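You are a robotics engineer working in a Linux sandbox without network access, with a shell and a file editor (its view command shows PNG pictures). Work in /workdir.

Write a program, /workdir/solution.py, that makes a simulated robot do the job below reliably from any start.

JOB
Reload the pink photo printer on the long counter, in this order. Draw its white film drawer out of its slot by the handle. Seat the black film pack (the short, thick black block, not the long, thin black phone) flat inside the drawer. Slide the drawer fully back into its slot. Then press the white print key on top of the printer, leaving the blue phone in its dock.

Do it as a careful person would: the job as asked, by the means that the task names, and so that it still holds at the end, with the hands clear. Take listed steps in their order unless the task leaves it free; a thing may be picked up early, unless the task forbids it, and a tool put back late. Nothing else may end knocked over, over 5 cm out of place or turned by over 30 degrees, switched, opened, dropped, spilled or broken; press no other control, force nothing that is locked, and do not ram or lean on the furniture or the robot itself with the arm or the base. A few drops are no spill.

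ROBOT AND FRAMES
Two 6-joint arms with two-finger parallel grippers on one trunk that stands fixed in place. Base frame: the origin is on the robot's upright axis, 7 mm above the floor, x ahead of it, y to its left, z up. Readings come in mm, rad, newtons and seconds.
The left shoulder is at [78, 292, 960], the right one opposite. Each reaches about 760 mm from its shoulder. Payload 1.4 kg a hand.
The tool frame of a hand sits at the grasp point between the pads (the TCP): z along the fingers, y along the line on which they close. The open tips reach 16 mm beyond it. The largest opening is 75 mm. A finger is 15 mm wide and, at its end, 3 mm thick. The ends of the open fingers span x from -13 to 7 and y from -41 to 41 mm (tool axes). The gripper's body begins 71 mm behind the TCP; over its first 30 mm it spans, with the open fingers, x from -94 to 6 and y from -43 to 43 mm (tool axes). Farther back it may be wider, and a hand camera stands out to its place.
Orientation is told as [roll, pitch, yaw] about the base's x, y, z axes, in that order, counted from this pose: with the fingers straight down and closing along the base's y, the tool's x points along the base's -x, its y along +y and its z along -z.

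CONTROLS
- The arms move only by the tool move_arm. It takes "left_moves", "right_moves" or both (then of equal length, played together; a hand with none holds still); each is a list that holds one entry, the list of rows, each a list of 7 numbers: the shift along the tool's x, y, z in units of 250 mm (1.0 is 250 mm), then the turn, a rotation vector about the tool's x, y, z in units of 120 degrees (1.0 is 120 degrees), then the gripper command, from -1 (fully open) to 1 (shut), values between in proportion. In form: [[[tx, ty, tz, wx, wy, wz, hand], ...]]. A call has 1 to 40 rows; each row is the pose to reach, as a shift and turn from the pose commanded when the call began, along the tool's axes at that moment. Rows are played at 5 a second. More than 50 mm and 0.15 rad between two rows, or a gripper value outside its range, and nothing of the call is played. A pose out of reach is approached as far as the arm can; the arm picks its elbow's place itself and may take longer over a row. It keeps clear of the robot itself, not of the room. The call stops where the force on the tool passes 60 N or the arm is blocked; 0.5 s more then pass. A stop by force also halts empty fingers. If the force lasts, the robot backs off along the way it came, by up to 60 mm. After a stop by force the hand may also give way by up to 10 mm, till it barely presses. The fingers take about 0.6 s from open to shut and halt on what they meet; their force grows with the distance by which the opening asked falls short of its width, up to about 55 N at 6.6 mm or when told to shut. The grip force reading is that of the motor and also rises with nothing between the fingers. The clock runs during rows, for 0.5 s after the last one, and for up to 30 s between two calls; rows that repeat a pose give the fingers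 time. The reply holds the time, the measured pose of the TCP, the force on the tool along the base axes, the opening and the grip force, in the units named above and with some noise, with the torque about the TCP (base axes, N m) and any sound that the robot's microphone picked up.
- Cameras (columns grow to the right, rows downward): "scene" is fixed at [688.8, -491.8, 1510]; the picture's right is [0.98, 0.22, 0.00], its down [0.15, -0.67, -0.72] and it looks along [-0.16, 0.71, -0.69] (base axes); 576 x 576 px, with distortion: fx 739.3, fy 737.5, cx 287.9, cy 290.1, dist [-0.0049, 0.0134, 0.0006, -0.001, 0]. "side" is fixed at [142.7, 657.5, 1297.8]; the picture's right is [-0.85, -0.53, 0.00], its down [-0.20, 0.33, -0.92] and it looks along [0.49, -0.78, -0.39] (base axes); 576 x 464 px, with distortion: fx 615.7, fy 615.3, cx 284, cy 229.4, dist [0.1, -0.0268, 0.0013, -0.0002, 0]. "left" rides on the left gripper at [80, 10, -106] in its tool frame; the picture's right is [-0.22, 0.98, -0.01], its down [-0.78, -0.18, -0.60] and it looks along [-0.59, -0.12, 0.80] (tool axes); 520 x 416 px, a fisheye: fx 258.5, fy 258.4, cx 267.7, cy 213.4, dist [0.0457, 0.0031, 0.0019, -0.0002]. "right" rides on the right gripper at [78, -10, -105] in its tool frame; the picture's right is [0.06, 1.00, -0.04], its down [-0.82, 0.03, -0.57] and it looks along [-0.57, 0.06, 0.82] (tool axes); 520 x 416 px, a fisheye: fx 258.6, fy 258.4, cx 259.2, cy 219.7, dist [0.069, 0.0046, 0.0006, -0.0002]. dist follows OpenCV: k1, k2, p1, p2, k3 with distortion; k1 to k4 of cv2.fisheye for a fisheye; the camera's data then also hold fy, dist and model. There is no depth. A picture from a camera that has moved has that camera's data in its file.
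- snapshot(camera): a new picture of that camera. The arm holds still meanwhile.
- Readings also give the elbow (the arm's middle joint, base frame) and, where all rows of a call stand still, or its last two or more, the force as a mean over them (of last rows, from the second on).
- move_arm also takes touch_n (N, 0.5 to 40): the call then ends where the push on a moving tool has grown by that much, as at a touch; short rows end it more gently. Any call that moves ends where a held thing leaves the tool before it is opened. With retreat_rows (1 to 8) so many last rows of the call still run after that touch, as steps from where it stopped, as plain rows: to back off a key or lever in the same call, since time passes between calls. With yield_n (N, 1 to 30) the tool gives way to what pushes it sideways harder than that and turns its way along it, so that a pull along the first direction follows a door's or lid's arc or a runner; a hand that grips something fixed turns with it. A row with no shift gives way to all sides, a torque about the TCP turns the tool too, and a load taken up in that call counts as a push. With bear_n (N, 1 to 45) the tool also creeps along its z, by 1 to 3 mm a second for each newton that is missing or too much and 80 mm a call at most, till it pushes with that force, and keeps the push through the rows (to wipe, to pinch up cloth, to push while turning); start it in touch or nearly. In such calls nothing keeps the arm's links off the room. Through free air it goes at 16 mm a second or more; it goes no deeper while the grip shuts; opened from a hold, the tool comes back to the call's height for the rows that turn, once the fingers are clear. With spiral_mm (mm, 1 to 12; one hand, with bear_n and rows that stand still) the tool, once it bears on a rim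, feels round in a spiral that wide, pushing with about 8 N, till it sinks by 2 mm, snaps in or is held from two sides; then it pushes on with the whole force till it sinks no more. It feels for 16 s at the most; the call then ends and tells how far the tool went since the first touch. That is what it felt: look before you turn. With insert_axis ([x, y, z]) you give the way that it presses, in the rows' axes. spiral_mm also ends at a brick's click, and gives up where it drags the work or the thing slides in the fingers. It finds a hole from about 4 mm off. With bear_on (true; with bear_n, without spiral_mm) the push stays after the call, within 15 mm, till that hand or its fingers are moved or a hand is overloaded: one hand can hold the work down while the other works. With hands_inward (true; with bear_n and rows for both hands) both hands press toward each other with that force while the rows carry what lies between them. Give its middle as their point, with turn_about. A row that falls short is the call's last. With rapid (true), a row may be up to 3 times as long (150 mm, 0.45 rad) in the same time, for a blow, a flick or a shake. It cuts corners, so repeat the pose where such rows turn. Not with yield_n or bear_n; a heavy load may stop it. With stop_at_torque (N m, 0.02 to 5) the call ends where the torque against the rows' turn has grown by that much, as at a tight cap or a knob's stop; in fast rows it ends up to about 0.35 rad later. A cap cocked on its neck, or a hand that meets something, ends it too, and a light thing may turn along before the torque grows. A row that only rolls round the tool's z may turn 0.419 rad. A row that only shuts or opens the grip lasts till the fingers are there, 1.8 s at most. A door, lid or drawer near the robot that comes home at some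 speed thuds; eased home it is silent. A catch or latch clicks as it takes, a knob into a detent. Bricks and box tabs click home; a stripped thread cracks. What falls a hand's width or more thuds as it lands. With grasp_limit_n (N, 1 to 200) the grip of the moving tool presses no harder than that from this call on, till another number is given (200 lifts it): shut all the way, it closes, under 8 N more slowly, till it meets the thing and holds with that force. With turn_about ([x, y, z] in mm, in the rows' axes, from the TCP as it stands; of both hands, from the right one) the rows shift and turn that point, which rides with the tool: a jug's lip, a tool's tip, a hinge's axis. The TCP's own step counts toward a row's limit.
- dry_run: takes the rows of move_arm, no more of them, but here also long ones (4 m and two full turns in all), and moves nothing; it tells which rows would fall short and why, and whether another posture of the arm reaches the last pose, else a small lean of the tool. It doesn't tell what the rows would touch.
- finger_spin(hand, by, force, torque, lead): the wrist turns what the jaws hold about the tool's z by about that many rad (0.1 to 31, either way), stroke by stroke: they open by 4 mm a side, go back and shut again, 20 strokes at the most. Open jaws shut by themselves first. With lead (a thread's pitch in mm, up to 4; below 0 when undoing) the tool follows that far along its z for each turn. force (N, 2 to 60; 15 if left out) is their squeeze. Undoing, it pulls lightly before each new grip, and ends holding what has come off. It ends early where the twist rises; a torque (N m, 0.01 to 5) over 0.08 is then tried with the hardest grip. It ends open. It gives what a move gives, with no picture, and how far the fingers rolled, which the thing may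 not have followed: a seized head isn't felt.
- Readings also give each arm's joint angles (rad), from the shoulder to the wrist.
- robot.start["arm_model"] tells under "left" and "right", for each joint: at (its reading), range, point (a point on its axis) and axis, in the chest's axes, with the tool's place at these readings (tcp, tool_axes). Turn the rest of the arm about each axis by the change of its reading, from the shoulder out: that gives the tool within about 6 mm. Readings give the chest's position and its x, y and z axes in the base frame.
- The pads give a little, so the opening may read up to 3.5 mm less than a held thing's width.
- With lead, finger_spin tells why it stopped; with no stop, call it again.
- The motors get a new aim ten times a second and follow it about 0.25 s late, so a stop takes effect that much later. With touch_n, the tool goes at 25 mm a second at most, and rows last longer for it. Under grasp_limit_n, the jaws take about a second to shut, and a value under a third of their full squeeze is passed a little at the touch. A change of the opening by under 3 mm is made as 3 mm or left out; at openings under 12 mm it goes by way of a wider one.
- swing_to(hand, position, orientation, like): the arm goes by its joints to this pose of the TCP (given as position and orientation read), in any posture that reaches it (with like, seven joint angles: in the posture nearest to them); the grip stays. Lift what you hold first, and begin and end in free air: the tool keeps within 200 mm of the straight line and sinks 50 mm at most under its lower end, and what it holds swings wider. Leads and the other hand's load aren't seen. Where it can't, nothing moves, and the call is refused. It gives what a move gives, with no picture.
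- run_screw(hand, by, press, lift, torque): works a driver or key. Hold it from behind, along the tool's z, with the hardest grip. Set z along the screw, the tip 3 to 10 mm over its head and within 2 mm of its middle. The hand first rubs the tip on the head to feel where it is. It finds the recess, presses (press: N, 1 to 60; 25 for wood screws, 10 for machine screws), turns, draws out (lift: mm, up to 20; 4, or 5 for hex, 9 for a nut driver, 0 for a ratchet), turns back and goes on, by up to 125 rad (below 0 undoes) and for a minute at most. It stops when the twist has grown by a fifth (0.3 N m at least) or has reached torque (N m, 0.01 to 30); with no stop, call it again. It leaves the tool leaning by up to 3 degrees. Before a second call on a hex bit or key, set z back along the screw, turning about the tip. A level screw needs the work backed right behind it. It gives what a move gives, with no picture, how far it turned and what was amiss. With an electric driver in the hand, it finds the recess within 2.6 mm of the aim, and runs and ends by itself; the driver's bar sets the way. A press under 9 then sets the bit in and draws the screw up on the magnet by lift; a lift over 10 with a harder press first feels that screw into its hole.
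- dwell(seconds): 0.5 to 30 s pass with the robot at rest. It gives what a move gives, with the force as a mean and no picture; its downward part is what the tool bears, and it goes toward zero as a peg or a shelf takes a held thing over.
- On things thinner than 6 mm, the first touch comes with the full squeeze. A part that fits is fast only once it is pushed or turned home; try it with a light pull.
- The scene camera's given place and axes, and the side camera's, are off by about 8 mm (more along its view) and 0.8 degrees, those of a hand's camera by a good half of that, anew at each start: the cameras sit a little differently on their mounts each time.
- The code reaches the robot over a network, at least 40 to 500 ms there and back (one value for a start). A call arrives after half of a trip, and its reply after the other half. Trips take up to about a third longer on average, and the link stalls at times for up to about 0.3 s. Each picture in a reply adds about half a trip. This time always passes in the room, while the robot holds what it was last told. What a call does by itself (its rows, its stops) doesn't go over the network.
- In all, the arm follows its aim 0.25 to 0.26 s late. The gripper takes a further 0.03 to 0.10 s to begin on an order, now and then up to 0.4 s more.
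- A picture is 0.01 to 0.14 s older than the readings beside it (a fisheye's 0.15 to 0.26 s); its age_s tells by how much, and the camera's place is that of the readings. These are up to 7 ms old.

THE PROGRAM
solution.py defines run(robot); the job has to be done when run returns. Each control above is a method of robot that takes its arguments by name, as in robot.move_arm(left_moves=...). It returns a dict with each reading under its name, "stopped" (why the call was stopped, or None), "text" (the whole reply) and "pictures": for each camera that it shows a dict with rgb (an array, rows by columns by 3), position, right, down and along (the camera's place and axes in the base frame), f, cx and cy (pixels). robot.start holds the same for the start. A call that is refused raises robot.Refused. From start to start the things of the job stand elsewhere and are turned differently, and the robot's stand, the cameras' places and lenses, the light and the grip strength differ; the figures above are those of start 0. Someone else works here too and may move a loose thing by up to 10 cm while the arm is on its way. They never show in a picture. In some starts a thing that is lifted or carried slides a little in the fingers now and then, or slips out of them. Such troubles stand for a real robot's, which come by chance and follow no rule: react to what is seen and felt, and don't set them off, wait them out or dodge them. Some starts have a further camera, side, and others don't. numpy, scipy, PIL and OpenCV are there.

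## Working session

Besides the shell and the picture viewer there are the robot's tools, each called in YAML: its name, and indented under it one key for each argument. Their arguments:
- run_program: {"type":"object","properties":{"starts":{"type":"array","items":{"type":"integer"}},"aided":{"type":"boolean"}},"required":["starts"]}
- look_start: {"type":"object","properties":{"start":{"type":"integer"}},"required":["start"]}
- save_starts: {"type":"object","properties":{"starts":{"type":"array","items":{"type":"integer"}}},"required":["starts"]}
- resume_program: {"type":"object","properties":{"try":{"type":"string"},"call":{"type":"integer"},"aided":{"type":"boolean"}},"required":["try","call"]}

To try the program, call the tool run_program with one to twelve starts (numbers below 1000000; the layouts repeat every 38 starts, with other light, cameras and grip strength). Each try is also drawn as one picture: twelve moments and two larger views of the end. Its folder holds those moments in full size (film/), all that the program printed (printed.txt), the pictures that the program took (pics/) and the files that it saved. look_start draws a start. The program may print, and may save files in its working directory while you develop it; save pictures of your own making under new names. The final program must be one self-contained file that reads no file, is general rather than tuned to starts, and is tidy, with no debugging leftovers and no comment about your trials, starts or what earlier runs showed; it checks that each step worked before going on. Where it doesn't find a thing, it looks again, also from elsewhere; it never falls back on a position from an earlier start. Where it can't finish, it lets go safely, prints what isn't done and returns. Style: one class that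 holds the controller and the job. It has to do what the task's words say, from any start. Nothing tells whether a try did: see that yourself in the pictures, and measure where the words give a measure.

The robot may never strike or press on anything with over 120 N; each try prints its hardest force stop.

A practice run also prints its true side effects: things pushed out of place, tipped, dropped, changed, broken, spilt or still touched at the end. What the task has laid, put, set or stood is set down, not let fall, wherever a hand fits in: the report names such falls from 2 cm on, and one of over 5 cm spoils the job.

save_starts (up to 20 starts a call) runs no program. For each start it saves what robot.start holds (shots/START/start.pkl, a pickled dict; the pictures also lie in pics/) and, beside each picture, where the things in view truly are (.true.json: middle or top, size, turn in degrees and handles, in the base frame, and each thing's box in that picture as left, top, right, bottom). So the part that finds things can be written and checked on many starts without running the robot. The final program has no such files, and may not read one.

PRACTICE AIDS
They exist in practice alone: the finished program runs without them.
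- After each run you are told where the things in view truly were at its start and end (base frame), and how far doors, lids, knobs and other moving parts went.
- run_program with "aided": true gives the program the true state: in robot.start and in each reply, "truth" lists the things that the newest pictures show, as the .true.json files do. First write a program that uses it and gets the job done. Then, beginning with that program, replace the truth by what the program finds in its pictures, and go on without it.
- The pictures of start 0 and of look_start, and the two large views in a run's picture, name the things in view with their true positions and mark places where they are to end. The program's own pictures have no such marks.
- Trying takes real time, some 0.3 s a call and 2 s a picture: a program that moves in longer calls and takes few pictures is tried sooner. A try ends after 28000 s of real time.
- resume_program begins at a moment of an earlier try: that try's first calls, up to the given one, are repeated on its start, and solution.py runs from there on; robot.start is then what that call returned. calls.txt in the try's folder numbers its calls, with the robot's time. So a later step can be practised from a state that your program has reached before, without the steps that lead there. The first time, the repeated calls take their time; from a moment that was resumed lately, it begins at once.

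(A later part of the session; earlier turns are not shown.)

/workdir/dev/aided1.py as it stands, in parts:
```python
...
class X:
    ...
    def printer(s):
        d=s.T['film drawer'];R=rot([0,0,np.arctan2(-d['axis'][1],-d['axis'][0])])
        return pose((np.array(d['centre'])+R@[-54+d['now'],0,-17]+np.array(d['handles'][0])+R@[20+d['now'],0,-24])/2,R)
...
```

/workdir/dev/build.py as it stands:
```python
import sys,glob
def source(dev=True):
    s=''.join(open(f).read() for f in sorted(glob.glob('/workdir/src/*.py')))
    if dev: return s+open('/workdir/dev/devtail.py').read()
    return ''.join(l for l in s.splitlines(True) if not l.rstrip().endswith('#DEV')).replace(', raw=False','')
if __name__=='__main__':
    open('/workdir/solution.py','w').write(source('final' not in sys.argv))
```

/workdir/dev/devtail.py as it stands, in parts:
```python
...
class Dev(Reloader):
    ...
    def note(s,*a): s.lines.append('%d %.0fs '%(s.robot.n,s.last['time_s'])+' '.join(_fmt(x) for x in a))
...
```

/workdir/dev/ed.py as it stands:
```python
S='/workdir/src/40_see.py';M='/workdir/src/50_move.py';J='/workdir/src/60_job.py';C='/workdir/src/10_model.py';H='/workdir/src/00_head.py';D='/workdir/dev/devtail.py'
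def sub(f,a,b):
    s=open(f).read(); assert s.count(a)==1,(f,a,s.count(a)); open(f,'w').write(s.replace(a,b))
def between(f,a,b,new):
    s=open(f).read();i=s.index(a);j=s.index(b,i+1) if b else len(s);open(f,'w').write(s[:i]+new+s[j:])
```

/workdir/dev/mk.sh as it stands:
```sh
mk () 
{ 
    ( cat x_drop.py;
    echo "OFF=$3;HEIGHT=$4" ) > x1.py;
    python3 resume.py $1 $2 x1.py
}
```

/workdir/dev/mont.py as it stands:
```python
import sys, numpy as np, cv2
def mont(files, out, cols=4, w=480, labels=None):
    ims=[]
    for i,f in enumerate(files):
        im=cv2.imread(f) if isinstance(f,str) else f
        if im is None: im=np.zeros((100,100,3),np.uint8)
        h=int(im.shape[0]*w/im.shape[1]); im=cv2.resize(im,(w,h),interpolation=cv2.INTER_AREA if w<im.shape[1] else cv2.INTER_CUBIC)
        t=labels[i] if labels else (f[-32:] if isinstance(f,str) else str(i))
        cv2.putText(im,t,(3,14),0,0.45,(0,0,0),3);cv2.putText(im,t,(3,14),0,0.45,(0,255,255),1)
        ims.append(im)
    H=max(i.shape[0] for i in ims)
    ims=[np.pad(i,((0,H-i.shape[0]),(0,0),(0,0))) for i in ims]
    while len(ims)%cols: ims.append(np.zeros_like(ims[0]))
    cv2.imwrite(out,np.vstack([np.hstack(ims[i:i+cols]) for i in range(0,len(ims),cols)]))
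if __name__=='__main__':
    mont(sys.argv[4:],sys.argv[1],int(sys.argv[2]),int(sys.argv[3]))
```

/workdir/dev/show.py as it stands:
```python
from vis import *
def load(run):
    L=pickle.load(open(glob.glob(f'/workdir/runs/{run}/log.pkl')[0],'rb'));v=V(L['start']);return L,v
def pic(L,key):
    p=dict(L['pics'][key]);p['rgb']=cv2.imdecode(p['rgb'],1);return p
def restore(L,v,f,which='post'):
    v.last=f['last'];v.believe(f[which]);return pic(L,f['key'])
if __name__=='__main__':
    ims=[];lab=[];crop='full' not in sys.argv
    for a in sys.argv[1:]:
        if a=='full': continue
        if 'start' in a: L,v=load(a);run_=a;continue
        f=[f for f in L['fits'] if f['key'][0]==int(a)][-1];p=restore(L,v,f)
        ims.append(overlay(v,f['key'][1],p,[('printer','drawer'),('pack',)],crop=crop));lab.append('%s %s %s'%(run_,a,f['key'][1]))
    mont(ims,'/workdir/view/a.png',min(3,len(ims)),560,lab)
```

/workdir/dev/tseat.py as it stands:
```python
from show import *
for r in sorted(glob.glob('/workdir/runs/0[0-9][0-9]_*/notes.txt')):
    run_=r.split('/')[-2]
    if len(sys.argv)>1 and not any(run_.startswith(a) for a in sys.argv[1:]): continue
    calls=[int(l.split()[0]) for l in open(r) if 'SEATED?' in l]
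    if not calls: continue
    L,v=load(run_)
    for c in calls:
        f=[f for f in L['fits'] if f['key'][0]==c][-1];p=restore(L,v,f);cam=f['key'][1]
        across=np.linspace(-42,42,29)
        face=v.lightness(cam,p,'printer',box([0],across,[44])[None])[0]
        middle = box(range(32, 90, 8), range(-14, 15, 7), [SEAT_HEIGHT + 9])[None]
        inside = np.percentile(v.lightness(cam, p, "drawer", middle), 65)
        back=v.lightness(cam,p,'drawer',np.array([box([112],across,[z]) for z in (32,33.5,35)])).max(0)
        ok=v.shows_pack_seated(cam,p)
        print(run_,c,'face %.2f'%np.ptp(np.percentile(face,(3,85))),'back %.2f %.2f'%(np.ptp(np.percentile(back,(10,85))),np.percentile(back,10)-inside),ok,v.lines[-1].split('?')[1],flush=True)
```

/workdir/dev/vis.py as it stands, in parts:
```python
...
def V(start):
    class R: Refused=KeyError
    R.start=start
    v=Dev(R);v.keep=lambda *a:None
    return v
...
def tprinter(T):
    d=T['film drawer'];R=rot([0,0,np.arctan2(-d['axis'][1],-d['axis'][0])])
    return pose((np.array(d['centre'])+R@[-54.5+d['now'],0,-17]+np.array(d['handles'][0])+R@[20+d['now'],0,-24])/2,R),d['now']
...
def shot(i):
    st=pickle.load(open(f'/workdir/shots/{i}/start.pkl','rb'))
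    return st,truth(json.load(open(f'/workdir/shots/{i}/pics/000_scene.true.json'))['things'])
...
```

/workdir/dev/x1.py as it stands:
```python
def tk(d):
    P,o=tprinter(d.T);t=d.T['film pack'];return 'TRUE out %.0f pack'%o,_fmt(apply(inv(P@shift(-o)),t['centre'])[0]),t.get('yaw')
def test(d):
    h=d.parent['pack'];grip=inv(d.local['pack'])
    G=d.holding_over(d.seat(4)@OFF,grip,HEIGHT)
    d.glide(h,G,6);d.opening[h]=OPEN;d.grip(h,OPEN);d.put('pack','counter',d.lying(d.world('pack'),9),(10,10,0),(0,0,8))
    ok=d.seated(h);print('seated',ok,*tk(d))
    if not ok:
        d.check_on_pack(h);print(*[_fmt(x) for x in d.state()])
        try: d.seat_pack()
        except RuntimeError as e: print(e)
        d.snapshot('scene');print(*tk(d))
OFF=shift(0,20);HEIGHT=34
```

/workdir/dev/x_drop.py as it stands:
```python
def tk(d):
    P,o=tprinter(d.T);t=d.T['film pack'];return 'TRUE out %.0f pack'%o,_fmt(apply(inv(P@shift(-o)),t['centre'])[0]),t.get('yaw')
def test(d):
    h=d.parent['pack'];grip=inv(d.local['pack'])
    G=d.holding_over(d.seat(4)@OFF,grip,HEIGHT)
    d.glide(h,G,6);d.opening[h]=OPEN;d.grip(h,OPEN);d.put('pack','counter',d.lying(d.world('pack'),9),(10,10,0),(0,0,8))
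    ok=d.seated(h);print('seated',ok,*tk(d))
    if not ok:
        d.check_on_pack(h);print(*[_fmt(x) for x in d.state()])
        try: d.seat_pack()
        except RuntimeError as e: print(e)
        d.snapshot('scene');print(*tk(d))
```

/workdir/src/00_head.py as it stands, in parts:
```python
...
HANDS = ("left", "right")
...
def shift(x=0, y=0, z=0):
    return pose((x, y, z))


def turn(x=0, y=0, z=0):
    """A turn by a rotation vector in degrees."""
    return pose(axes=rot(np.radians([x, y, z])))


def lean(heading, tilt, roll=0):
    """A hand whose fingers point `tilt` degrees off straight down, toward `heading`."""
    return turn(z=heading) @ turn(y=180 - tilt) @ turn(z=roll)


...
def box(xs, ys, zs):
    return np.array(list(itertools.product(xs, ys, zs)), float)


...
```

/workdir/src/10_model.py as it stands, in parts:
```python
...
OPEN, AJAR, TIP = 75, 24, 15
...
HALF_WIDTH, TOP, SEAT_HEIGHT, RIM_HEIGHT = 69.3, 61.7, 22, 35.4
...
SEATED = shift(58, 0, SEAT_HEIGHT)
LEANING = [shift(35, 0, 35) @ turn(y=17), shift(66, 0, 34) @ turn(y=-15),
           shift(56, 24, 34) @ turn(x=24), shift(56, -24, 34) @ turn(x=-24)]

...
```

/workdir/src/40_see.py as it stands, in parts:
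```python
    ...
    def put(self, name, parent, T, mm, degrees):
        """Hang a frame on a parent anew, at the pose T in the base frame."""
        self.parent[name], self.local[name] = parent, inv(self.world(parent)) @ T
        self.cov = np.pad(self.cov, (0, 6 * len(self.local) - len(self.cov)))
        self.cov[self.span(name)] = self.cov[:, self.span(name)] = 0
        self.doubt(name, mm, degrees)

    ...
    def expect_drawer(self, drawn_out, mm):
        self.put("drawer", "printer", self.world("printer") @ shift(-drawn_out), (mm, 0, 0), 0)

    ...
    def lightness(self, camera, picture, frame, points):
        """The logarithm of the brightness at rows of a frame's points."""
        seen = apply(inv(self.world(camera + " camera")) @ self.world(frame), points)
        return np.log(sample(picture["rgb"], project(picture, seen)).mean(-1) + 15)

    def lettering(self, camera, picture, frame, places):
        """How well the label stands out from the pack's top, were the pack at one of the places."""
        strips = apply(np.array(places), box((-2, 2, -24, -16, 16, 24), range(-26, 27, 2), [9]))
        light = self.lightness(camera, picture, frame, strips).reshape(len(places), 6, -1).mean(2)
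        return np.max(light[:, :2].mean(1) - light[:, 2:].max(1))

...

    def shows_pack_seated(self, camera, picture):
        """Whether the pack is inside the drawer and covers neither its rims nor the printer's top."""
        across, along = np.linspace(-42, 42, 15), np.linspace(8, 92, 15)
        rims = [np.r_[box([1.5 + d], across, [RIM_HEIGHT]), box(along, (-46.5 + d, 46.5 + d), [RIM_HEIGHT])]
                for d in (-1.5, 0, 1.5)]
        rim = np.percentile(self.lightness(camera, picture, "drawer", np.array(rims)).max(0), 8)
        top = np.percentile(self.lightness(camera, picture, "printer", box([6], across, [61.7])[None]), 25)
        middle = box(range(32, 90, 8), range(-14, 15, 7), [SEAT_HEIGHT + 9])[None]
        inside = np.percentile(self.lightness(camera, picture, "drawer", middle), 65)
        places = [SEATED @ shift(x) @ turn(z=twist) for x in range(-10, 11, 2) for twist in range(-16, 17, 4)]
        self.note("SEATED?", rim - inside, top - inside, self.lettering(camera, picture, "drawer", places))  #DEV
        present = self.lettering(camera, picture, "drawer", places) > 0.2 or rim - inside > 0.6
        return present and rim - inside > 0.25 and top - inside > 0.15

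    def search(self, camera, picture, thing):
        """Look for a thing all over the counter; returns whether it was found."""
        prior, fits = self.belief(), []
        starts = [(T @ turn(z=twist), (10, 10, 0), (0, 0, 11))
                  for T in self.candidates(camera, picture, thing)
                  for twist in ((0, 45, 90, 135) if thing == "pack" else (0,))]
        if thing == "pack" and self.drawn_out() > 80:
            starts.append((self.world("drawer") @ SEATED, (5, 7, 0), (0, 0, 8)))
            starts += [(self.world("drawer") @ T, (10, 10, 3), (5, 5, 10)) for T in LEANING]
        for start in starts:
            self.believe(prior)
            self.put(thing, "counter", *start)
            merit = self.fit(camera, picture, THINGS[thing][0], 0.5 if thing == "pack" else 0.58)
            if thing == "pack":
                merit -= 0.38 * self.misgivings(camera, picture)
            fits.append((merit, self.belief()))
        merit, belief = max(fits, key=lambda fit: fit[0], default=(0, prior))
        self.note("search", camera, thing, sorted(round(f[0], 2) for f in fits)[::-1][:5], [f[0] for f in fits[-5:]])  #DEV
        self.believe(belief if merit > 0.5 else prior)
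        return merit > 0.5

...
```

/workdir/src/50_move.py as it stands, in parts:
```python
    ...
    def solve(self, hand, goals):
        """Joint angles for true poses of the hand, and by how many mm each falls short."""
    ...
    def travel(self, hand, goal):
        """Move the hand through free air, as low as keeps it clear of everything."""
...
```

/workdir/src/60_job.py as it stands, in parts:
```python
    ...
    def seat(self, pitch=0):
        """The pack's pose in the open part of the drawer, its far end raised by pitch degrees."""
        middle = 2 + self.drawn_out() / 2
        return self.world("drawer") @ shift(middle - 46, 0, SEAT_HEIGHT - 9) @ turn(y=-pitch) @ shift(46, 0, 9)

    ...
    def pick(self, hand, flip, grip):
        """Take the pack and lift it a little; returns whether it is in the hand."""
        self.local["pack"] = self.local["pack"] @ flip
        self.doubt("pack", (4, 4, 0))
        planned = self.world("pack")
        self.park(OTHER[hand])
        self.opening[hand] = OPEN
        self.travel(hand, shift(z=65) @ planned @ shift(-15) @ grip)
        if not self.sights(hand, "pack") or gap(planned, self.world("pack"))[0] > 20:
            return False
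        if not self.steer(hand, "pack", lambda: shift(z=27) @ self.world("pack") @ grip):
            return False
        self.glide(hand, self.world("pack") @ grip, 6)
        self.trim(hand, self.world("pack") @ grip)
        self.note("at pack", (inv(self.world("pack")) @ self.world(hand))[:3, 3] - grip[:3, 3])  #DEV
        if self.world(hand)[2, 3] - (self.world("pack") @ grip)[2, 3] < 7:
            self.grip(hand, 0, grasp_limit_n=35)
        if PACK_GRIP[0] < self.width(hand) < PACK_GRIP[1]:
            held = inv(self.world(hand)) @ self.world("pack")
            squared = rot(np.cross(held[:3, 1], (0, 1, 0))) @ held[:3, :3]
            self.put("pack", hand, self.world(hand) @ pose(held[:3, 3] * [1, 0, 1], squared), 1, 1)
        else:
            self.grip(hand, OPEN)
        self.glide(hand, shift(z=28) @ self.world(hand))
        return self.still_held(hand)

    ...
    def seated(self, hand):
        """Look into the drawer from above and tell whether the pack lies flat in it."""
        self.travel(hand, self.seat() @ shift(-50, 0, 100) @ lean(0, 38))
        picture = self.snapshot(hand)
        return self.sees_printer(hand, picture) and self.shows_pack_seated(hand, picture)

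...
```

```bash
cd /workdir/dev && python3 - <<'E'
from ed import *
between(S,'    def shows_pack_seated','    def search','''    def shows_pack_seated(self, camera, picture):
        """Whether the pack is inside the drawer and hides neither its rims nor any of the printer."""
        def shades(frame, points, percents, leeway=(0, 0, 0)):
            rows = points + np.outer((-1, 0, 1), leeway)[:, None]
            return np.percentile(self.lightness(camera, picture, frame, rows).max(0), percents)

        across, along = np.linspace(-42, 42, 29), np.linspace(8, 92, 15)
        black = shades("drawer", box(range(32, 90, 8), range(-14, 15, 7), [SEAT_HEIGHT + 9]), 65)
        rim = min(shades("drawer", box([1.5], across, [RIM_HEIGHT]), 20, (1.5, 0, 0)),
                  shades("drawer", box(along, (-46.5, 46.5), [RIM_HEIGHT]), 12, (0, 1.5, 0))) - black
        top = shades("printer", box([6], across, [TOP]), 25) - black
        # A raised edge shows as a dark patch on the drawer's back wall or on the printer's face.
        behind = [shades("drawer", box([112], across, [RIM_HEIGHT - 2]), (10, 85), (0, 0, 1.5)),
                  shades("printer", box([0], across, [44]), (3, 85))]
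        raised = any(light - dark > 0.4 and dark - black < 0.25 for dark, light in behind)
        places = [SEATED @ shift(x) @ turn(z=twist) for x in range(-10, 11, 2) for twist in range(-16, 17, 4)]
        self.note("SEATED?", rim, top, self.lettering(camera, picture, "drawer", places), np.ptp(behind, axis=1))  #DEV
        present = rim > 0.6 or self.lettering(camera, picture, "drawer", places) > 0.2
        return present and rim > 0.25 and top > 0.15 and not raised

''')
sub(C,"shift(56, 24, 34) @ turn(x=24), shift(56, -24, 34) @ turn(x=-24)]","shift(56, 18, 33) @ turn(x=22), shift(56, -18, 33) @ turn(x=-22)]")
E
python3 tseat.py | awk '{print $1,$2,$8,$9,$10,$11,$12,$13}' | column -c 200;  source mk.sh; mk 028_start39 61 "shift(0,20)" 34
```

```text
bash: column: command not found
```

resume_program:
  try: "028_start39"
  call: 61
  aided: true

```text
start 39: the program ran to its end; ended at 94 s after 6 calls; force stops 0; side effects: none; picture: runs/035_start39/film.png
truly, at the start (base frame, mm): film drawer middle [747.0, 101.0, 822.0], slid to 0.0 (shut 0.0, open 110.0); film pack middle [614.0, 3.0, 814.0], turned 22.0 degrees; photo printer print key middle [728.0, 53.0, 868.0], slid to -0.0 (shut 0.0, open 3.0); mobile phone middle [589.0, -335.0, 810.0], turned 133.0 degrees; card pouch middle [579.0, -459.0, 805.0], turned 96.0 degrees; card pouch middle [593.0, -588.0, 805.0], turned 96.0 degrees; second counter top drawer middle [703.0, -144.0, 614.0], slid to 0.0 (shut 0.0, open 448.0); printer bed middle [830.0, -378.0, 865.0], slid to 0.0 (shut -50.0, open 65.0); filament printer switch middle [753.0, -557.0, 856.0], slid to 0.0 (shut 0.0, open 12.0)
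truly, at the end (base frame, mm): film drawer middle [637.0, 91.0, 822.0], slid to 109.9 (shut 0.0, open 110.0); film pack middle [637.0, 104.0, 827.0], turned 96.0 degrees; film drawer top [641.0, 92.0, 818.0], turned -85.0 degrees; photo printer print key middle [728.0, 53.0, 868.0], slid to -0.0 (shut 0.0, open 3.0); mobile phone middle [802.0, 129.0, 871.0], turned 95.0 degrees; photo printer middle [797.0, 68.0, 838.0], turned -85.0 degrees; card pouch middle [579.0, -459.0, 805.0], turned 96.0 degrees; mobile phone middle [589.0, -335.0, 810.0], turned 133.0 degrees; card pouch middle [593.0, -588.0, 805.0], turned 96.0 degrees; charging pad middle [824.0, 368.0, 812.0], turned -75.0 degrees; photo printer cord middle [982.0, 95.0, 832.0]; second counter top drawer middle [703.0, -144.0, 614.0], slid to 0.0 (shut 0.0, open 448.0); trip form middle [517.0, 500.0, 805.0], its own corners [[576.0, 614.0, 805.0], [429.0, 593.0, 805.0], [459.0, 385.0, 805.0], [605.0, 406.0, 805.0]], 100% lying open
truly, parts that move: film drawer slides from 0 (shut) to 110 (open) mm: 0 at the start, 0 to 110 on the way, 109.9 at the end; photo printer print key slides from 0 (shut) to 3 (open) mm: -0 at the start, -0 to -0 on the way, -0 at the end; second counter top drawer slides from 0 (shut) to 448 (open) mm: 0 at the start, 0 to 0 on the way, 0 at the end; printer bed slides from -50 (shut) to 65 (open) mm: 0 at the start, 0 to 0 on the way, 0 at the end; filament printer switch slides from 0 (shut) to 12 (open) mm: 0 at the start, 0 to 0 on the way, 0 at the end
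seated True TRUE out 110 pack [55.5 12.6 22.0] 96.0
```

```bash
cd /workdir/dev && python3 tseat.py | awk '{print $1,$2,$8,$9,$10,$11,$12,$13}' | paste - - ;  source mk.sh; mk 028_start39 61 "shift(0,27)" 34
```

```text
009_start1 78 True 1.1 1.1 0.58 [0.20 0.09]	009_start2 65 True 1.1 1.1 0.66 [0.03 0.09]
009_start3 94 True 0.71 0.63 0.35 [0.16 0.17]	009_start4 92 True 0.95 1.0 0.68 [0.14 0.10]
009_start5 66 True 0.70 0.63 0.46 [0.18 0.09]	009_start6 78 True 0.88 0.87 0.58 [0.21 0.16]
010_start10 50 True 0.82 0.67 0.44 [0.19 0.14]	010_start11 45 True 1.1 1.1 0.58 [0.15 0.12]
010_start12 60 True 0.87 0.79 0.56 [0.20 0.09]	010_start13 61 True 1.1 1.1 0.64 [0.17 0.10]
010_start4 73 True 1.1 1.2 0.71 [0.19 0.11]	010_start7 56 True 0.96 0.90 0.60 [0.26 0.07]
010_start8 64 True 0.94 0.82 0.51 [0.20 0.09]	010_start9 70 True 1.1 1.2 0.70 [0.12 0.08]
014_start13 107 True 1.2 1.0 0.62 [0.16 0.09]	014_start4 92 True 1.0 1.2 0.71 [0.17 0.13]
014_start8 113 True 0.99 0.86 0.52 [0.14 0.09]	026_start13 112 True 1.1 1.0 0.60 [0.13 0.09]
026_start14 68 True 0.89 0.77 0.51 [0.08 0.12]	026_start15 86 True 1.1 0.97 0.56 [0.11 0.10]
026_start8 119 True 0.95 0.82 0.55 [0.18 0.08]	027_start0 86 True 0.89 0.79 0.46 [0.12 0.11]
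027_start16 99 True 0.86 0.76 0.49 [0.12 0.18]	027_start18 91 True 0.89 0.94 0.49 [0.23 0.10]
027_start19 83 True 1.0 1.1 0.78 [0.13 0.12]	027_start5 82 True 0.65 0.59 0.46 [0.25 0.15]
028_start17 80 True 1.1 0.93 0.62 [0.13 0.13]	028_start39 78 True 0.86 0.79 0.47 [0.14 0.12]
028_start40 88 True 1.1 1.1 0.67 [0.28 0.13]	028_start41 85 True 0.65 0.64 0.38 [0.17 0.12]
028_start42 105 True 0.69 0.69 0.48 [0.13 0.13]	028_start43 84 True 1.1 1.1 0.69 [0.12 0.11]
028_start44 93 True 0.77 0.63 0.36 [0.15 0.10]	028_start55 69 True 1.0 0.96 0.65 [0.17 0.14]
032_start39 6 False -0.37 0.73 0.39 [0.09 0.20]	032_start39 85 False -0.17 0.83 0.18 [0.14 0.22]
033_start39 6 False -0.37 0.72 0.34 [0.13 0.10]	033_start39 26 True 0.94 0.78 0.42 [0.20 0.16]
034_start39 6 False 0.94 1.0 0.30 [0.89 0.78]	035_start39 6 True 0.85 0.75 0.36 [0.17 0.13]
```

resume_program:
  try: "028_start39"
  call: 61
  aided: true

```text
start 39: the program ran to its end; ended at 158 s after 44 calls; force stops 0; side effects: none; picture: runs/036_start39/film.png
truly, at the start (base frame, mm): film drawer middle [747.0, 101.0, 822.0], slid to 0.0 (shut 0.0, open 110.0); film pack middle [614.0, 3.0, 814.0], turned 22.0 degrees; photo printer print key middle [728.0, 53.0, 868.0], slid to -0.0 (shut 0.0, open 3.0); mobile phone middle [589.0, -335.0, 810.0], turned 133.0 degrees; card pouch middle [579.0, -459.0, 805.0], turned 96.0 degrees; card pouch middle [593.0, -588.0, 805.0], turned 96.0 degrees; second counter top drawer middle [703.0, -144.0, 614.0], slid to 0.0 (shut 0.0, open 448.0); printer bed middle [830.0, -378.0, 865.0], slid to 0.0 (shut -50.0, open 65.0); filament printer switch middle [753.0, -557.0, 856.0], slid to 0.0 (shut 0.0, open 12.0)
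truly, at the end (base frame, mm): film drawer middle [657.0, 93.0, 822.0], slid to 90.0 (shut 0.0, open 110.0); film pack middle [664.0, 95.0, 827.0], turned 95.0 degrees; film drawer top [661.0, 94.0, 818.0], turned -85.0 degrees; photo printer print key middle [728.0, 53.0, 868.0], slid to -0.0 (shut 0.0, open 3.0); mobile phone middle [802.0, 129.0, 871.0], turned 95.0 degrees; photo printer middle [797.0, 68.0, 838.0], turned -85.0 degrees; card pouch middle [579.0, -459.0, 805.0], turned 96.0 degrees; mobile phone middle [589.0, -335.0, 810.0], turned 133.0 degrees; charging pad middle [824.0, 368.0, 812.0], turned -75.0 degrees; card pouch middle [593.0, -588.0, 805.0], turned 96.0 degrees; photo printer cord middle [982.0, 95.0, 832.0]; second counter top drawer middle [703.0, -144.0, 614.0], slid to 0.0 (shut 0.0, open 448.0); trip form middle [517.0, 500.0, 805.0], its own corners [[576.0, 614.0, 805.0], [429.0, 593.0, 805.0], [459.0, 385.0, 805.0], [605.0, 406.0, 805.0]], 100% lying open
truly, parts that move: film drawer slides from 0 (shut) to 110 (open) mm: 0 at the start, 0 to 110 on the way, 90 at the end; photo printer print key slides from 0 (shut) to 3 (open) mm: -0 at the start, -0 to -0 on the way, -0 at the end; second counter top drawer slides from 0 (shut) to 448 (open) mm: 0 at the start, 0 to 0 on the way, 0 at the end; printer bed slides from -50 (shut) to 65 (open) mm: 0 at the start, 0 to 0 on the way, 0 at the end; filament printer switch slides from 0 (shut) to 12 (open) mm: 0 at the start, 0 to 0 on the way, 0 at the end
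seated False TRUE out 110 pack [55.8 15.6 33.0] 95.0
P [695.9 106.9 803.9 5.5] out 110.0 K counter [-52.1 15.1 29.4] [20.9 -0.30 0.00]
TRUE out 90 pack [61.5 1.0 22.0] 95.0
```

```bash
cd /workdir/dev && cut -c1-150 ../runs/036_start39/notes.txt | grep -v "printer OK"
```

```text
3 92s     glide left [624.9 127.9 870.8] err [-0.88 0.04 -3.8] 0.43 q 0.95 w 63.5
4 94s     grip left 75 w 75.0 moved [0.20 0.50 0.80]
4 94s travel left [594.0 97.8 925.9] [0]
6 95s SEATED? 0.61 1.0 0.35 [0.93 0.70]
8 95s search left pack [0.84 0.37 0.27 0.15 -0.15] [0.15 -0.15 0.37 0.84 0.27]
8 95s   found True P [695.9 106.9 803.9 5.5] out 110.0 K counter [-52.1 15.1 29.4] [20.9 -0.30 0.00]
8 95s touch 0.92
8 95s travel left [340.0 410.0 1010.0] [29]
9 101s travel right [621.2 93.3 903.5] [-1]
11 109s   fit right pack OK 0.80 57 K counter [-55.5 17.1 30.1] [20.4 -0.80 -0.70]
12 111s     glide right [631.0 107.4 866.6] err [0.52 0.42 0.44] 0.17 q 0.88 w 0.00
13 111s   fit right pack OK 0.85 58 K counter [-55.0 18.6 30.0] [20.0 -0.60 -0.90]
16 115s     trim 3 err [0.35 -1.4 1.2] 0.53
17 115s   fit right pack OK 0.85 55 K counter [-55.2 18.1 29.7] [20.0 -0.80 -0.20]
17 115s steer [0.60 0] [0.15 0.38 -1.0]
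18 117s     glide right [631.7 107.6 854.4] err [2.5 1.1 5.3] 1.3 q 0.90 w 0.00
19 118s     glide right [631.7 107.6 852.4] err [1.8 2.1 5.1] 1.2 q 0.90 w 0.00
20 120s     glide right [635.2 91.1 852.4] err [0.46 -4.4 -6.5] 0.80 q 0.99 w 0.00
21 122s     glide right [635.2 91.1 852.4] err [0.46 0.95 3.0] 0.32 q 0.97 w 0.00
22 123s     glide right [635.2 91.1 884.4] err [0.46 -1.2 -1.3] 0.28 q 0.92 w 0.00
22 123s travel right [593.9 95.6 926.2] [0]
24 130s SEATED? 0.61 -0.36 0.35 [0.33 0.74]
25 130s   fit right pack NO 0.40 37 K counter [-53.5 1.1 29.7] [20.0 -0.80 -0.00]
26 130s search right pack [0.68 0.43 -0.07 -0.13 -0.23] [0.68 0.43 -0.07 -0.13 -0.23]
26 130s   found True P [696.9 108.4 804.1 5.4] out 109.8 K counter [-53.6 -10.5 22.0] [0.00 -0.00 -1.5]
26 130s ready 9.0 0.62 True
26 130s load left [-15.0 0.00 10.4] 38.0 4
26 130s travel right [340.0 -410.0 1010.0] [9]
27 137s travel left [614.7 90.8 901.5] [20]
29 142s   fit left pack OK 0.64 51 K counter [-53.1 -9.9 22.0] [0.00 -0.00 -0.30]
30 144s     glide left [630.1 92.2 863.5] err [2.1 -0.88 0.83] 0.65 q 0.69 w 75.0
31 145s     trim 1 err [1.3 0.12 0.33] 0.22
32 145s   fit left pack OK 0.72 74 K counter [-55.5 -8.3 22.0] [0.00 -0.00 -0.50]
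33 147s     trim 1 err [0.11 -1.1 -2.2] 0.95
34 147s   fit left pack OK 0.65 50 K counter [-52.5 -8.5 22.0] [0.00 -0.00 -1.3]
35 148s     trim 1 err [0.10 0.75 2.3] 1.5
36 148s   fit left pack OK 0.48 71 K counter [-52.5 -8.2 22.0] [0.00 -0.00 -0.40]
36 148s steer [1.4 0] [-0.26 -0.95 -2.4]
37 150s     glide left [630.5 94.0 836.5] err [8.3 0.75 18.7] 2.6 q 0.81 w 74.9
39 153s     trim 2 err [13.9 -1.2 17.0] 5.4
39 153s at pack [13.7 -2.4 17.0]
40 154s     grip left 75 w 74.9 moved [1.5 0.70 0.40]
41 156s     glide left [645.9 93.6 881.9] err [-0.80 0.50 -3.2] 0.41 q 0.79 w 75.0
41 156s travel left [594.6 98.7 926.1] [11]
43 157s   fit left printer NO 0.40 310 P [696.9 108.5 804.1 5.5] out 109.6 arm [0.28 9.7 -1.9]
43 157s SEATED? 0.59 0.78 0.48 [0.08 0.08]
```

```bash
cd /workdir/dev && python3 show.py 036_start39 6 24 43 full && python3 - <<'E'
from vis import *
for i in sorted(int(x.split('/')[-1]) for x in glob.glob('/workdir/shots/*')):
    st,T=shot(i);v=V(st)
    print(i,*[v.local[h+' camera'][:3,3] for h in HANDS],end=' | ' if i%2==0 else '\n')
E
```

```text
0 [  80.9   10.9 -105.8] [  78.9   -9.7 -105.3] | 1 [  88.9    6.2 -106.6] [  80.5   -5.1 -106.1]
2 [  88.4    7.8 -104.6] [  84.    -6.8 -106. ] | 3 [  82.1   13.7 -103.1] [  82.4  -11.7 -103.8]
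4 [  83.6    8.4 -104.9] [  80.5   -1.9 -103.9] | 5 [  83.9    3.8 -106.3] [  87.7   -2.4 -107.5]
6 [  82.5   10.9 -102.2] [  79.7  -12.4 -107. ] | 7 [  87.6    4.7 -106.2] [  87.1   -4.  -107.9]
8 [  79.8   13.4 -105.2] [  79.5   -8.8 -103.3] | 9 [  87.1   13.5 -103.4] [  84.5   -4.8 -106.4]
10 [  90.8   12.6 -107. ] [  80.1   -9.5 -104.3] | 11 [  75.8   13.  -101.2] [  85.4   -4.4 -106.2]
12 [  83.4   13.6 -102.1] [  79.2  -11.9 -102. ] | 13 [  80.4   14.2 -103.8] [  82.7   -4.3 -103.2]
14 [  87.8   13.3 -105.3] [  82.2   -5.7 -106.4] | 15 [  89.1   11.2 -105.4] [  84.8   -7.2 -107.1]
16 [  87.8    8.6 -104.5] [  81.3  -12.6 -103.4] | 17 [  83.6   12.7 -105.3] [  88.5   -2.2 -107. ]
18 [  87.3    2.6 -106. ] [  87.6  -10.1 -104.6] | 19 [  85.3    6.9 -102.6] [  79.1   -8.5 -105. ]
38 [  83.     5.3 -102.5] [  81.6   -2.  -105.5] | 39 [  86.1    9.2 -104.3] [  84.5   -2.6 -106.3]
40 [  86.4    6.4 -103.2] [  82.9   -4.8 -107.9] | 41 [  84.1   12.8 -105.2] [  82.1  -11.  -104.7]
42 [  89.2   14.4 -107.1] [  79.9   -3.1 -103.3] | 43 [  79.2    5.9 -104.3] [  87.8   -6.9 -106.1]
44 [  86.1    7.1 -107.5] [  78.8  -13.2 -102.8] | 45 [  82.9   11.3 -105.7] [  78.9   -8.7 -102.6]
46 [  87.9    5.1 -105.9] [  83.1   -9.8 -104.1] | 47 [  80.5   10.  -105.8] [  86.2   -5.5 -104.1]
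48 [  84.9   14.3 -103.1] [  78.2   -2.  -103.4] | 49 [  88.9    6.3 -106.4] [  80.6   -3.4 -107.5]
50 [  86.9    2.4 -105.9] [  79.1  -10.  -106. ] | 51 [  78.4    1.7 -101.7] [  86.3  -13.8 -105. ]
52 [  84.4    8.5 -106.5] [  81.6   -5.9 -104.6] | 53 [  81.3    4.  -103.1] [  79.    -1.8 -104.2]
54 [  80.5    9.7 -106.9] [  85.6   -5.3 -105.1] | 55 [  87.3   12.9 -104.3] [  85.9   -4.5 -107.2]
56 [  80.4    2.7 -103. ] [  85.3   -2.5 -102.4] | 57 [  82.8   12.6 -105.8] [  85.1   -3.7 -103.9]
```

View /workdir/view/a.png

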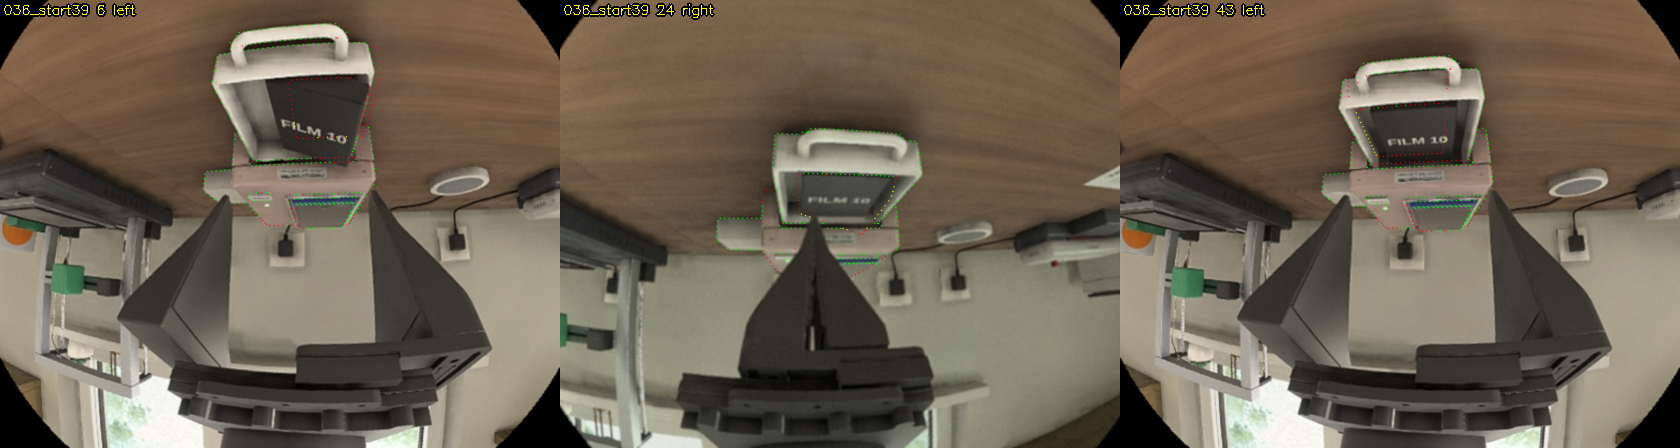

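```bash
cd /workdir/dev && python3 - <<'E'
from vis import *
for i in range(20):
    st,T=shot(i);v=V(st);P,o=tprinter(T)
    v.local['counter']=shift(z=P[2,3]);v.put('printer','counter',P,0,0);v.expect_drawer(109,0)
    out=[]
    for h in HANDS:
        G=np.array([v.seat()@shift(x,0,z)@lean(0,t) for x,z,t in((-50,100,38),(-50,105,44),(-50,115,50),(-50,80,38))])
        q,m=v.solve(h,G);out.append(m.round(0))
    print(i,P[:3,3].round(),*out)
E
```

```text
0 [723.  92. 793.] [0. 0. 0. 0.] [49. 39. 30. 46.]
1 [693.  96. 805.] [0. 0. 0. 0.] [39. 29. 19. 36.]
2 [728.  99. 798.] [0. 0. 0. 0.] [55. 45. 37. 52.]
3 [700.  73. 800.] [0. 0. 0. 0.] [36. 26. 16. 33.]
4 [740.  36. 805.] [27. 15.  0. 24.] [41. 31. 21. 39.]
5 [701. -11. 796.] [14.  0.  0.  9.] [17.  0.  0. 12.]
6 [740.  -7. 804.] [37. 26. 16. 34.] [31. 20.  2. 28.]
7 [732. -46. 795.] [36. 25. 13. 33.] [24. 12.  0. 21.]
8 [730.  97. 806.] [5. 0. 0. 0.] [54. 45. 36. 52.]
9 [720. 104. 800.] [0. 0. 0. 0.] [53. 43. 35. 50.]
10 [720.  25. 791.] [11.  0.  0.  3.] [35. 25. 15. 32.]
11 [725.  63. 796.] [0. 0. 0. 0.] [46. 36. 27. 43.]
12 [729. -30. 796.] [30. 19.  0. 27.] [27. 16.  0. 24.]
13 [713.  84. 800.] [0. 0. 0. 0.] [42. 32. 22. 39.]
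14 [742.  61. 791.] [16.  0.  0. 11.] [52. 42. 34. 49.]
15 [705. 150. 795.] [0. 0. 0. 0.] [59. 50. 41. 57.]
16 [731.  68. 803.] [9. 0. 0. 0.] [51. 42. 33. 48.]
17 [714.  39. 802.] [14.  0.  0.  8.] [31. 20.  4. 28.]
18 [720. 162. 799.] [0. 0. 0. 0.] [69. 60. 51. 67.]
19 [715.   7. 808.] [17.  0.  0. 12.] [31. 21. 10. 28.]
```

```bash
cd /workdir/dev && python3 - <<'E'
from ed import *
sub(J,'''        self.travel(hand, self.seat() @ shift(-50, 0, 100) @ lean(0, 38))
''','''        self.opening[hand] = OPEN
        self.travel(hand, self.seat() @ shift(-68, 0, 112) @ lean(0, 44))
''')
E
source mk.sh; mk 028_start39 61 "shift(3,-10)@turn(z=28)" 36
```

```text
(no output)
```

resume_program:
  try: "028_start39"
  call: 61
  aided: true

```text
start 39: the program ran to its end; ended at 185 s after 60 calls; force stops 0; side effects: none; picture: runs/037_start39/film.png
truly, at the start (base frame, mm): film drawer middle [747.0, 101.0, 822.0], slid to 0.0 (shut 0.0, open 110.0); film pack middle [614.0, 3.0, 814.0], turned 22.0 degrees; photo printer print key middle [728.0, 53.0, 868.0], slid to -0.0 (shut 0.0, open 3.0); mobile phone middle [589.0, -335.0, 810.0], turned 133.0 degrees; card pouch middle [579.0, -459.0, 805.0], turned 96.0 degrees; card pouch middle [593.0, -588.0, 805.0], turned 96.0 degrees; second counter top drawer middle [703.0, -144.0, 614.0], slid to 0.0 (shut 0.0, open 448.0); printer bed middle [830.0, -378.0, 865.0], slid to 0.0 (shut -50.0, open 65.0); filament printer switch middle [753.0, -557.0, 856.0], slid to 0.0 (shut 0.0, open 12.0)
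truly, at the end (base frame, mm): film drawer middle [637.0, 91.0, 822.0], slid to 110.0 (shut 0.0, open 110.0); film pack middle [639.0, 92.0, 827.0], turned 95.0 degrees; film drawer top [641.0, 92.0, 818.0], turned -85.0 degrees; photo printer print key middle [728.0, 53.0, 868.0], slid to -0.0 (shut 0.0, open 3.0); mobile phone middle [802.0, 129.0, 871.0], turned 95.0 degrees; photo printer middle [797.0, 68.0, 838.0], turned -85.0 degrees; card pouch middle [579.0, -459.0, 805.0], turned 96.0 degrees; mobile phone middle [589.0, -335.0, 810.0], turned 133.0 degrees; card pouch middle [593.0, -588.0, 805.0], turned 96.0 degrees; charging pad middle [824.0, 368.0, 812.0], turned -75.0 degrees; second counter top drawer middle [703.0, -144.0, 614.0], slid to 0.0 (shut 0.0, open 448.0); photo printer cord middle [982.0, 95.0, 832.0]; trip form middle [517.0, 500.0, 805.0], its own corners [[576.0, 614.0, 805.0], [429.0, 593.0, 805.0], [459.0, 385.0, 805.0], [605.0, 406.0, 805.0]], 100% lying open
truly, parts that move: film drawer slides from 0 (shut) to 110 (open) mm: 0 at the start, 0 to 110 on the way, 110 at the end; photo printer print key slides from 0 (shut) to 3 (open) mm: -0 at the start, -0 to -0 on the way, -0 at the end; second counter top drawer slides from 0 (shut) to 448 (open) mm: 0 at the start, 0 to 0 on the way, 0 at the end; printer bed slides from -50 (shut) to 65 (open) mm: 0 at the start, 0 to 0 on the way, 0 at the end; filament printer switch slides from 0 (shut) to 12 (open) mm: 0 at the start, 0 to 0 on the way, 0 at the end
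seated False TRUE out 110 pack [51.2 -2.1 44.0] 122.0
P [695.9 106.0 804.0 5.3] out 110.1 K counter [-48.5 -7.7 29.1] [-23.3 6.6 15.0]
TRUE out 110 pack [56.5 0.49 22.0] 95.0
```

```bash
cd /workdir/dev && cut -c1-150 ../runs/037_start39/notes.txt | grep -v "printer OK\|trim\|glide"; source mk.sh; mk 028_start39 61 "shift(-10,-62)@turn(z=10)" 34
```

```text
4 93s     grip left 75 w 75.0 moved [-0.30 -0.10 0.20]
4 93s travel left [576.0 96.1 937.9] [5]
6 95s SEATED? -0.26 0.62 -0.04 [0.14 0.37]
7 95s   fit left pack NO 0.29 23 K counter [-61.5 -2.7 9.0] [-0.00 0.00 26.7]
8 95s search left pack [0.20 0.00 -0.20 -0.38 -0.38] [-0.76 0.20 0.00 -0.38 -0.20]
8 95s   found False P [696.2 107.6 803.9 5.5] out 109.6 K counter [-61.5 -2.6 9.0] [-0.00 0.00 26.7]
9 95s search scene pack [0.18 0.15 -0.38 -0.38 -0.38] [-0.38 0.18 -0.38 -0.38 0.15]
9 95s   found False P [696.2 106.8 803.8 5.4] out 109.8 K counter [-61.4 -2.0 9.0] [-0.00 0.00 26.9]
10 95s search side pack [0.74 0.58 0.55 0.21 -0.38] [-0.38 0.58 0.55 0.21 0.74]
10 95s   found True P [695.9 106.0 804.0 5.3] out 110.1 K counter [-48.5 -7.7 29.1] [-23.3 6.6 15.0]
10 95s touch 0.28
10 95s travel left [631.3 106.1 911.6] [15]
12 105s   fit left pack OK 0.59 97 K counter [-57.9 -10.8 32.7] [-20.2 8.9 22.7]
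14 107s   fit left pack OK 0.61 105 K counter [-56.3 -12.7 32.8] [-21.4 8.7 22.7]
15 107s   fit scene pack OK 0.53 29 K counter [-51.9 -15.7 34.4] [-21.3 7.9 10.0]
15 107s travel left [575.8 94.2 938.0] [0]
17 114s SEATED? 0.07 -0.09 -0.08 [0.17 0.05]
18 114s   fit left pack NO 0.29 52 K counter [-57.8 -10.8 32.6] [-20.1 8.8 22.7]
19 114s search left pack [0.26 0.19 -0.38 -0.38 -0.38] [-0.38 0.26 0.19 -0.76 -0.38]
19 114s   found False P [696.2 105.3 804.0 5.3] out 109.9 K counter [-57.8 -10.8 32.6] [-20.1 8.8 22.7]
20 114s search scene pack [0.69 0.66 0.34 -0.01 -0.03] [-0.01 0.34 -0.03 -0.08 -0.38]
20 114s   found True P [697.0 104.3 804.0 5.1] out 109.9 K counter [-183.1 6.5 9.0] [0.00 0.00 65.6]
20 114s ready 3.7 0.62 True
20 114s transfer 1.0 right [0.00 0.00 10.6] 35.0
20 114s travel left [340.0 410.0 1010.0] [53]
21 122s travel right [509.2 80.3 888.6] [19]
23 128s   fit right pack OK 0.66 93 K counter [-183.5 7.9 9.0] [0.00 0.00 65.6]
25 130s   fit right pack OK 0.63 108 K counter [-184.1 8.3 9.0] [0.00 0.00 65.6]
25 130s steer [1.1 0] [-0.92 -0.24 -1.5]
28 134s at pack [1.4 -1.1 -0.68]
29 137s     grip right 0 w 63.5 moved [-0.20 0.20 0.00]
30 138s travel right [535.7 -41.3 845.1] [-17 -17 -14 4]
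32 144s   fit right pack NO 0.40 229 K right [-173.0 -121.7 31.3] [0.50 0.50 -25.3]
34 148s     grip right 75 w 74.9 moved [0.30 -0.90 -1.4]
36 150s   fit right pack OK 0.84 106 K counter [-176.0 -129.0 9.0] [-0.00 -0.00 -24.8]
36 150s ready 0.62 0.62 False
36 150s load left [-15.0 0.00 10.7] 34.0 4
36 150s travel right [340.0 -410.0 1010.0] [-1]
37 156s travel left [504.8 -31.5 888.8] [25]
39 161s   fit left pack OK 0.93 84 K counter [-178.5 -128.9 9.0] [-0.00 -0.00 -25.0]
41 163s   fit left pack OK 0.94 99 K counter [-176.9 -129.5 9.0] [-0.00 -0.00 -24.8]
43 164s   fit left pack OK 0.95 98 K counter [-176.5 -129.4 9.0] [-0.00 -0.00 -24.8]
43 164s steer [2.0 0] [0.52 1.9 0.85]
44 166s at pack [-0.81 0.43 -0.75]
45 169s     grip left 0 w 63.5 moved [0.20 -0.40 -0.20]
46 170s travel left [623.7 96.7 881.5] [-7 0]
48 173s   fit left pack OK 0.85 173 K left [-58.4 -3.0 66.6] [0.00 -11.7 0.70]
50 175s steer [0.13 0] [-0.07 -0.10 -0.13]
52 176s steer [1.5 0] [-0.65 -0.28 -3.1]
54 178s steer [0.37 0] [0.15 -0.29 -0.44]
56 180s     grip left 72 w 72.4 moved [-0.50 0.10 -1.8]
57 183s travel left [575.6 92.4 938.1] [7]
59 184s SEATED? 0.92 0.72 0.49 [0.12 0.11]
```

resume_program:
  try: "028_start39"
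  call: 61
  aided: true

```text
start 39: the program ran to its end; ended at 147 s after 33 calls; force stops 0; side effects: none; picture: runs/038_start39/film.png
truly, at the start (base frame, mm): film drawer middle [747.0, 101.0, 822.0], slid to 0.0 (shut 0.0, open 110.0); film pack middle [614.0, 3.0, 814.0], turned 22.0 degrees; photo printer print key middle [728.0, 53.0, 868.0], slid to -0.0 (shut 0.0, open 3.0); mobile phone middle [589.0, -335.0, 810.0], turned 133.0 degrees; card pouch middle [579.0, -459.0, 805.0], turned 96.0 degrees; card pouch middle [593.0, -588.0, 805.0], turned 96.0 degrees; second counter top drawer middle [703.0, -144.0, 614.0], slid to 0.0 (shut 0.0, open 448.0); printer bed middle [830.0, -378.0, 865.0], slid to 0.0 (shut -50.0, open 65.0); filament printer switch middle [753.0, -557.0, 856.0], slid to 0.0 (shut 0.0, open 12.0)
truly, at the end (base frame, mm): film drawer middle [638.0, 91.0, 822.0], slid to 109.8 (shut 0.0, open 110.0); film pack middle [633.0, 12.0, 831.0], turned 95.0 degrees; film drawer top [641.0, 92.0, 818.0], turned -85.0 degrees; photo printer print key middle [728.0, 53.0, 868.0], slid to -0.0 (shut 0.0, open 3.0); mobile phone middle [589.0, -335.0, 810.0], turned 133.0 degrees; trip form middle [517.0, 500.0, 805.0], its own corners [[576.0, 614.0, 805.0], [429.0, 593.0, 805.0], [459.0, 385.0, 805.0], [605.0, 406.0, 805.0]], 100% lying open; card pouch middle [579.0, -459.0, 805.0], turned 96.0 degrees; printer bed middle [830.0, -378.0, 865.0], slid to 0.0 (shut -50.0, open 65.0); card pouch middle [593.0, -588.0, 805.0], turned 96.0 degrees; paper stack middle [510.0, 760.0, 811.0], turned 1.0 degrees
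truly, parts that move: film drawer slides from 0 (shut) to 110 (open) mm: 0 at the start, 0 to 110 on the way, 109.8 at the end; photo printer print key slides from 0 (shut) to 3 (open) mm: -0 at the start, -0 to -0 on the way, -0 at the end; second counter top drawer slides from 0 (shut) to 448 (open) mm: 0 at the start, 0 to 0 on the way, 0 at the end; printer bed slides from -50 (shut) to 65 (open) mm: 0 at the start, 0 to 0 on the way, 0 at the end; filament printer switch slides from 0 (shut) to 12 (open) mm: 0 at the start, 0 to 0 on the way, 0 at the end
seated False TRUE out 110 pack [42.3 -78.6 26.0] 95.0
Traceback (most recent call last):
  File "solution.py", line 1379, in run
    try: test(d)
         ~~~~^^^
  File "solution.py", line 1391, in test
    d.check_on_pack(h);print(*[_fmt(x) for x in d.state()])
    ~~~~~~~~~~~~~~~^^^
  File "solution.py", line 1083, in check_on_pack
    self.find("pack", [(camera, self.snapshot(camera))])
    ~~~~~~~~~^^^^^^^^^^^^^^^^^^^^^^^^^^^^^^^^^^^^^^^^^^^
  File "solution.py", line 851, in find
    raise RuntimeError(f"the {thing} is nowhere to be seen")
RuntimeError: the pack is nowhere to be seen
```

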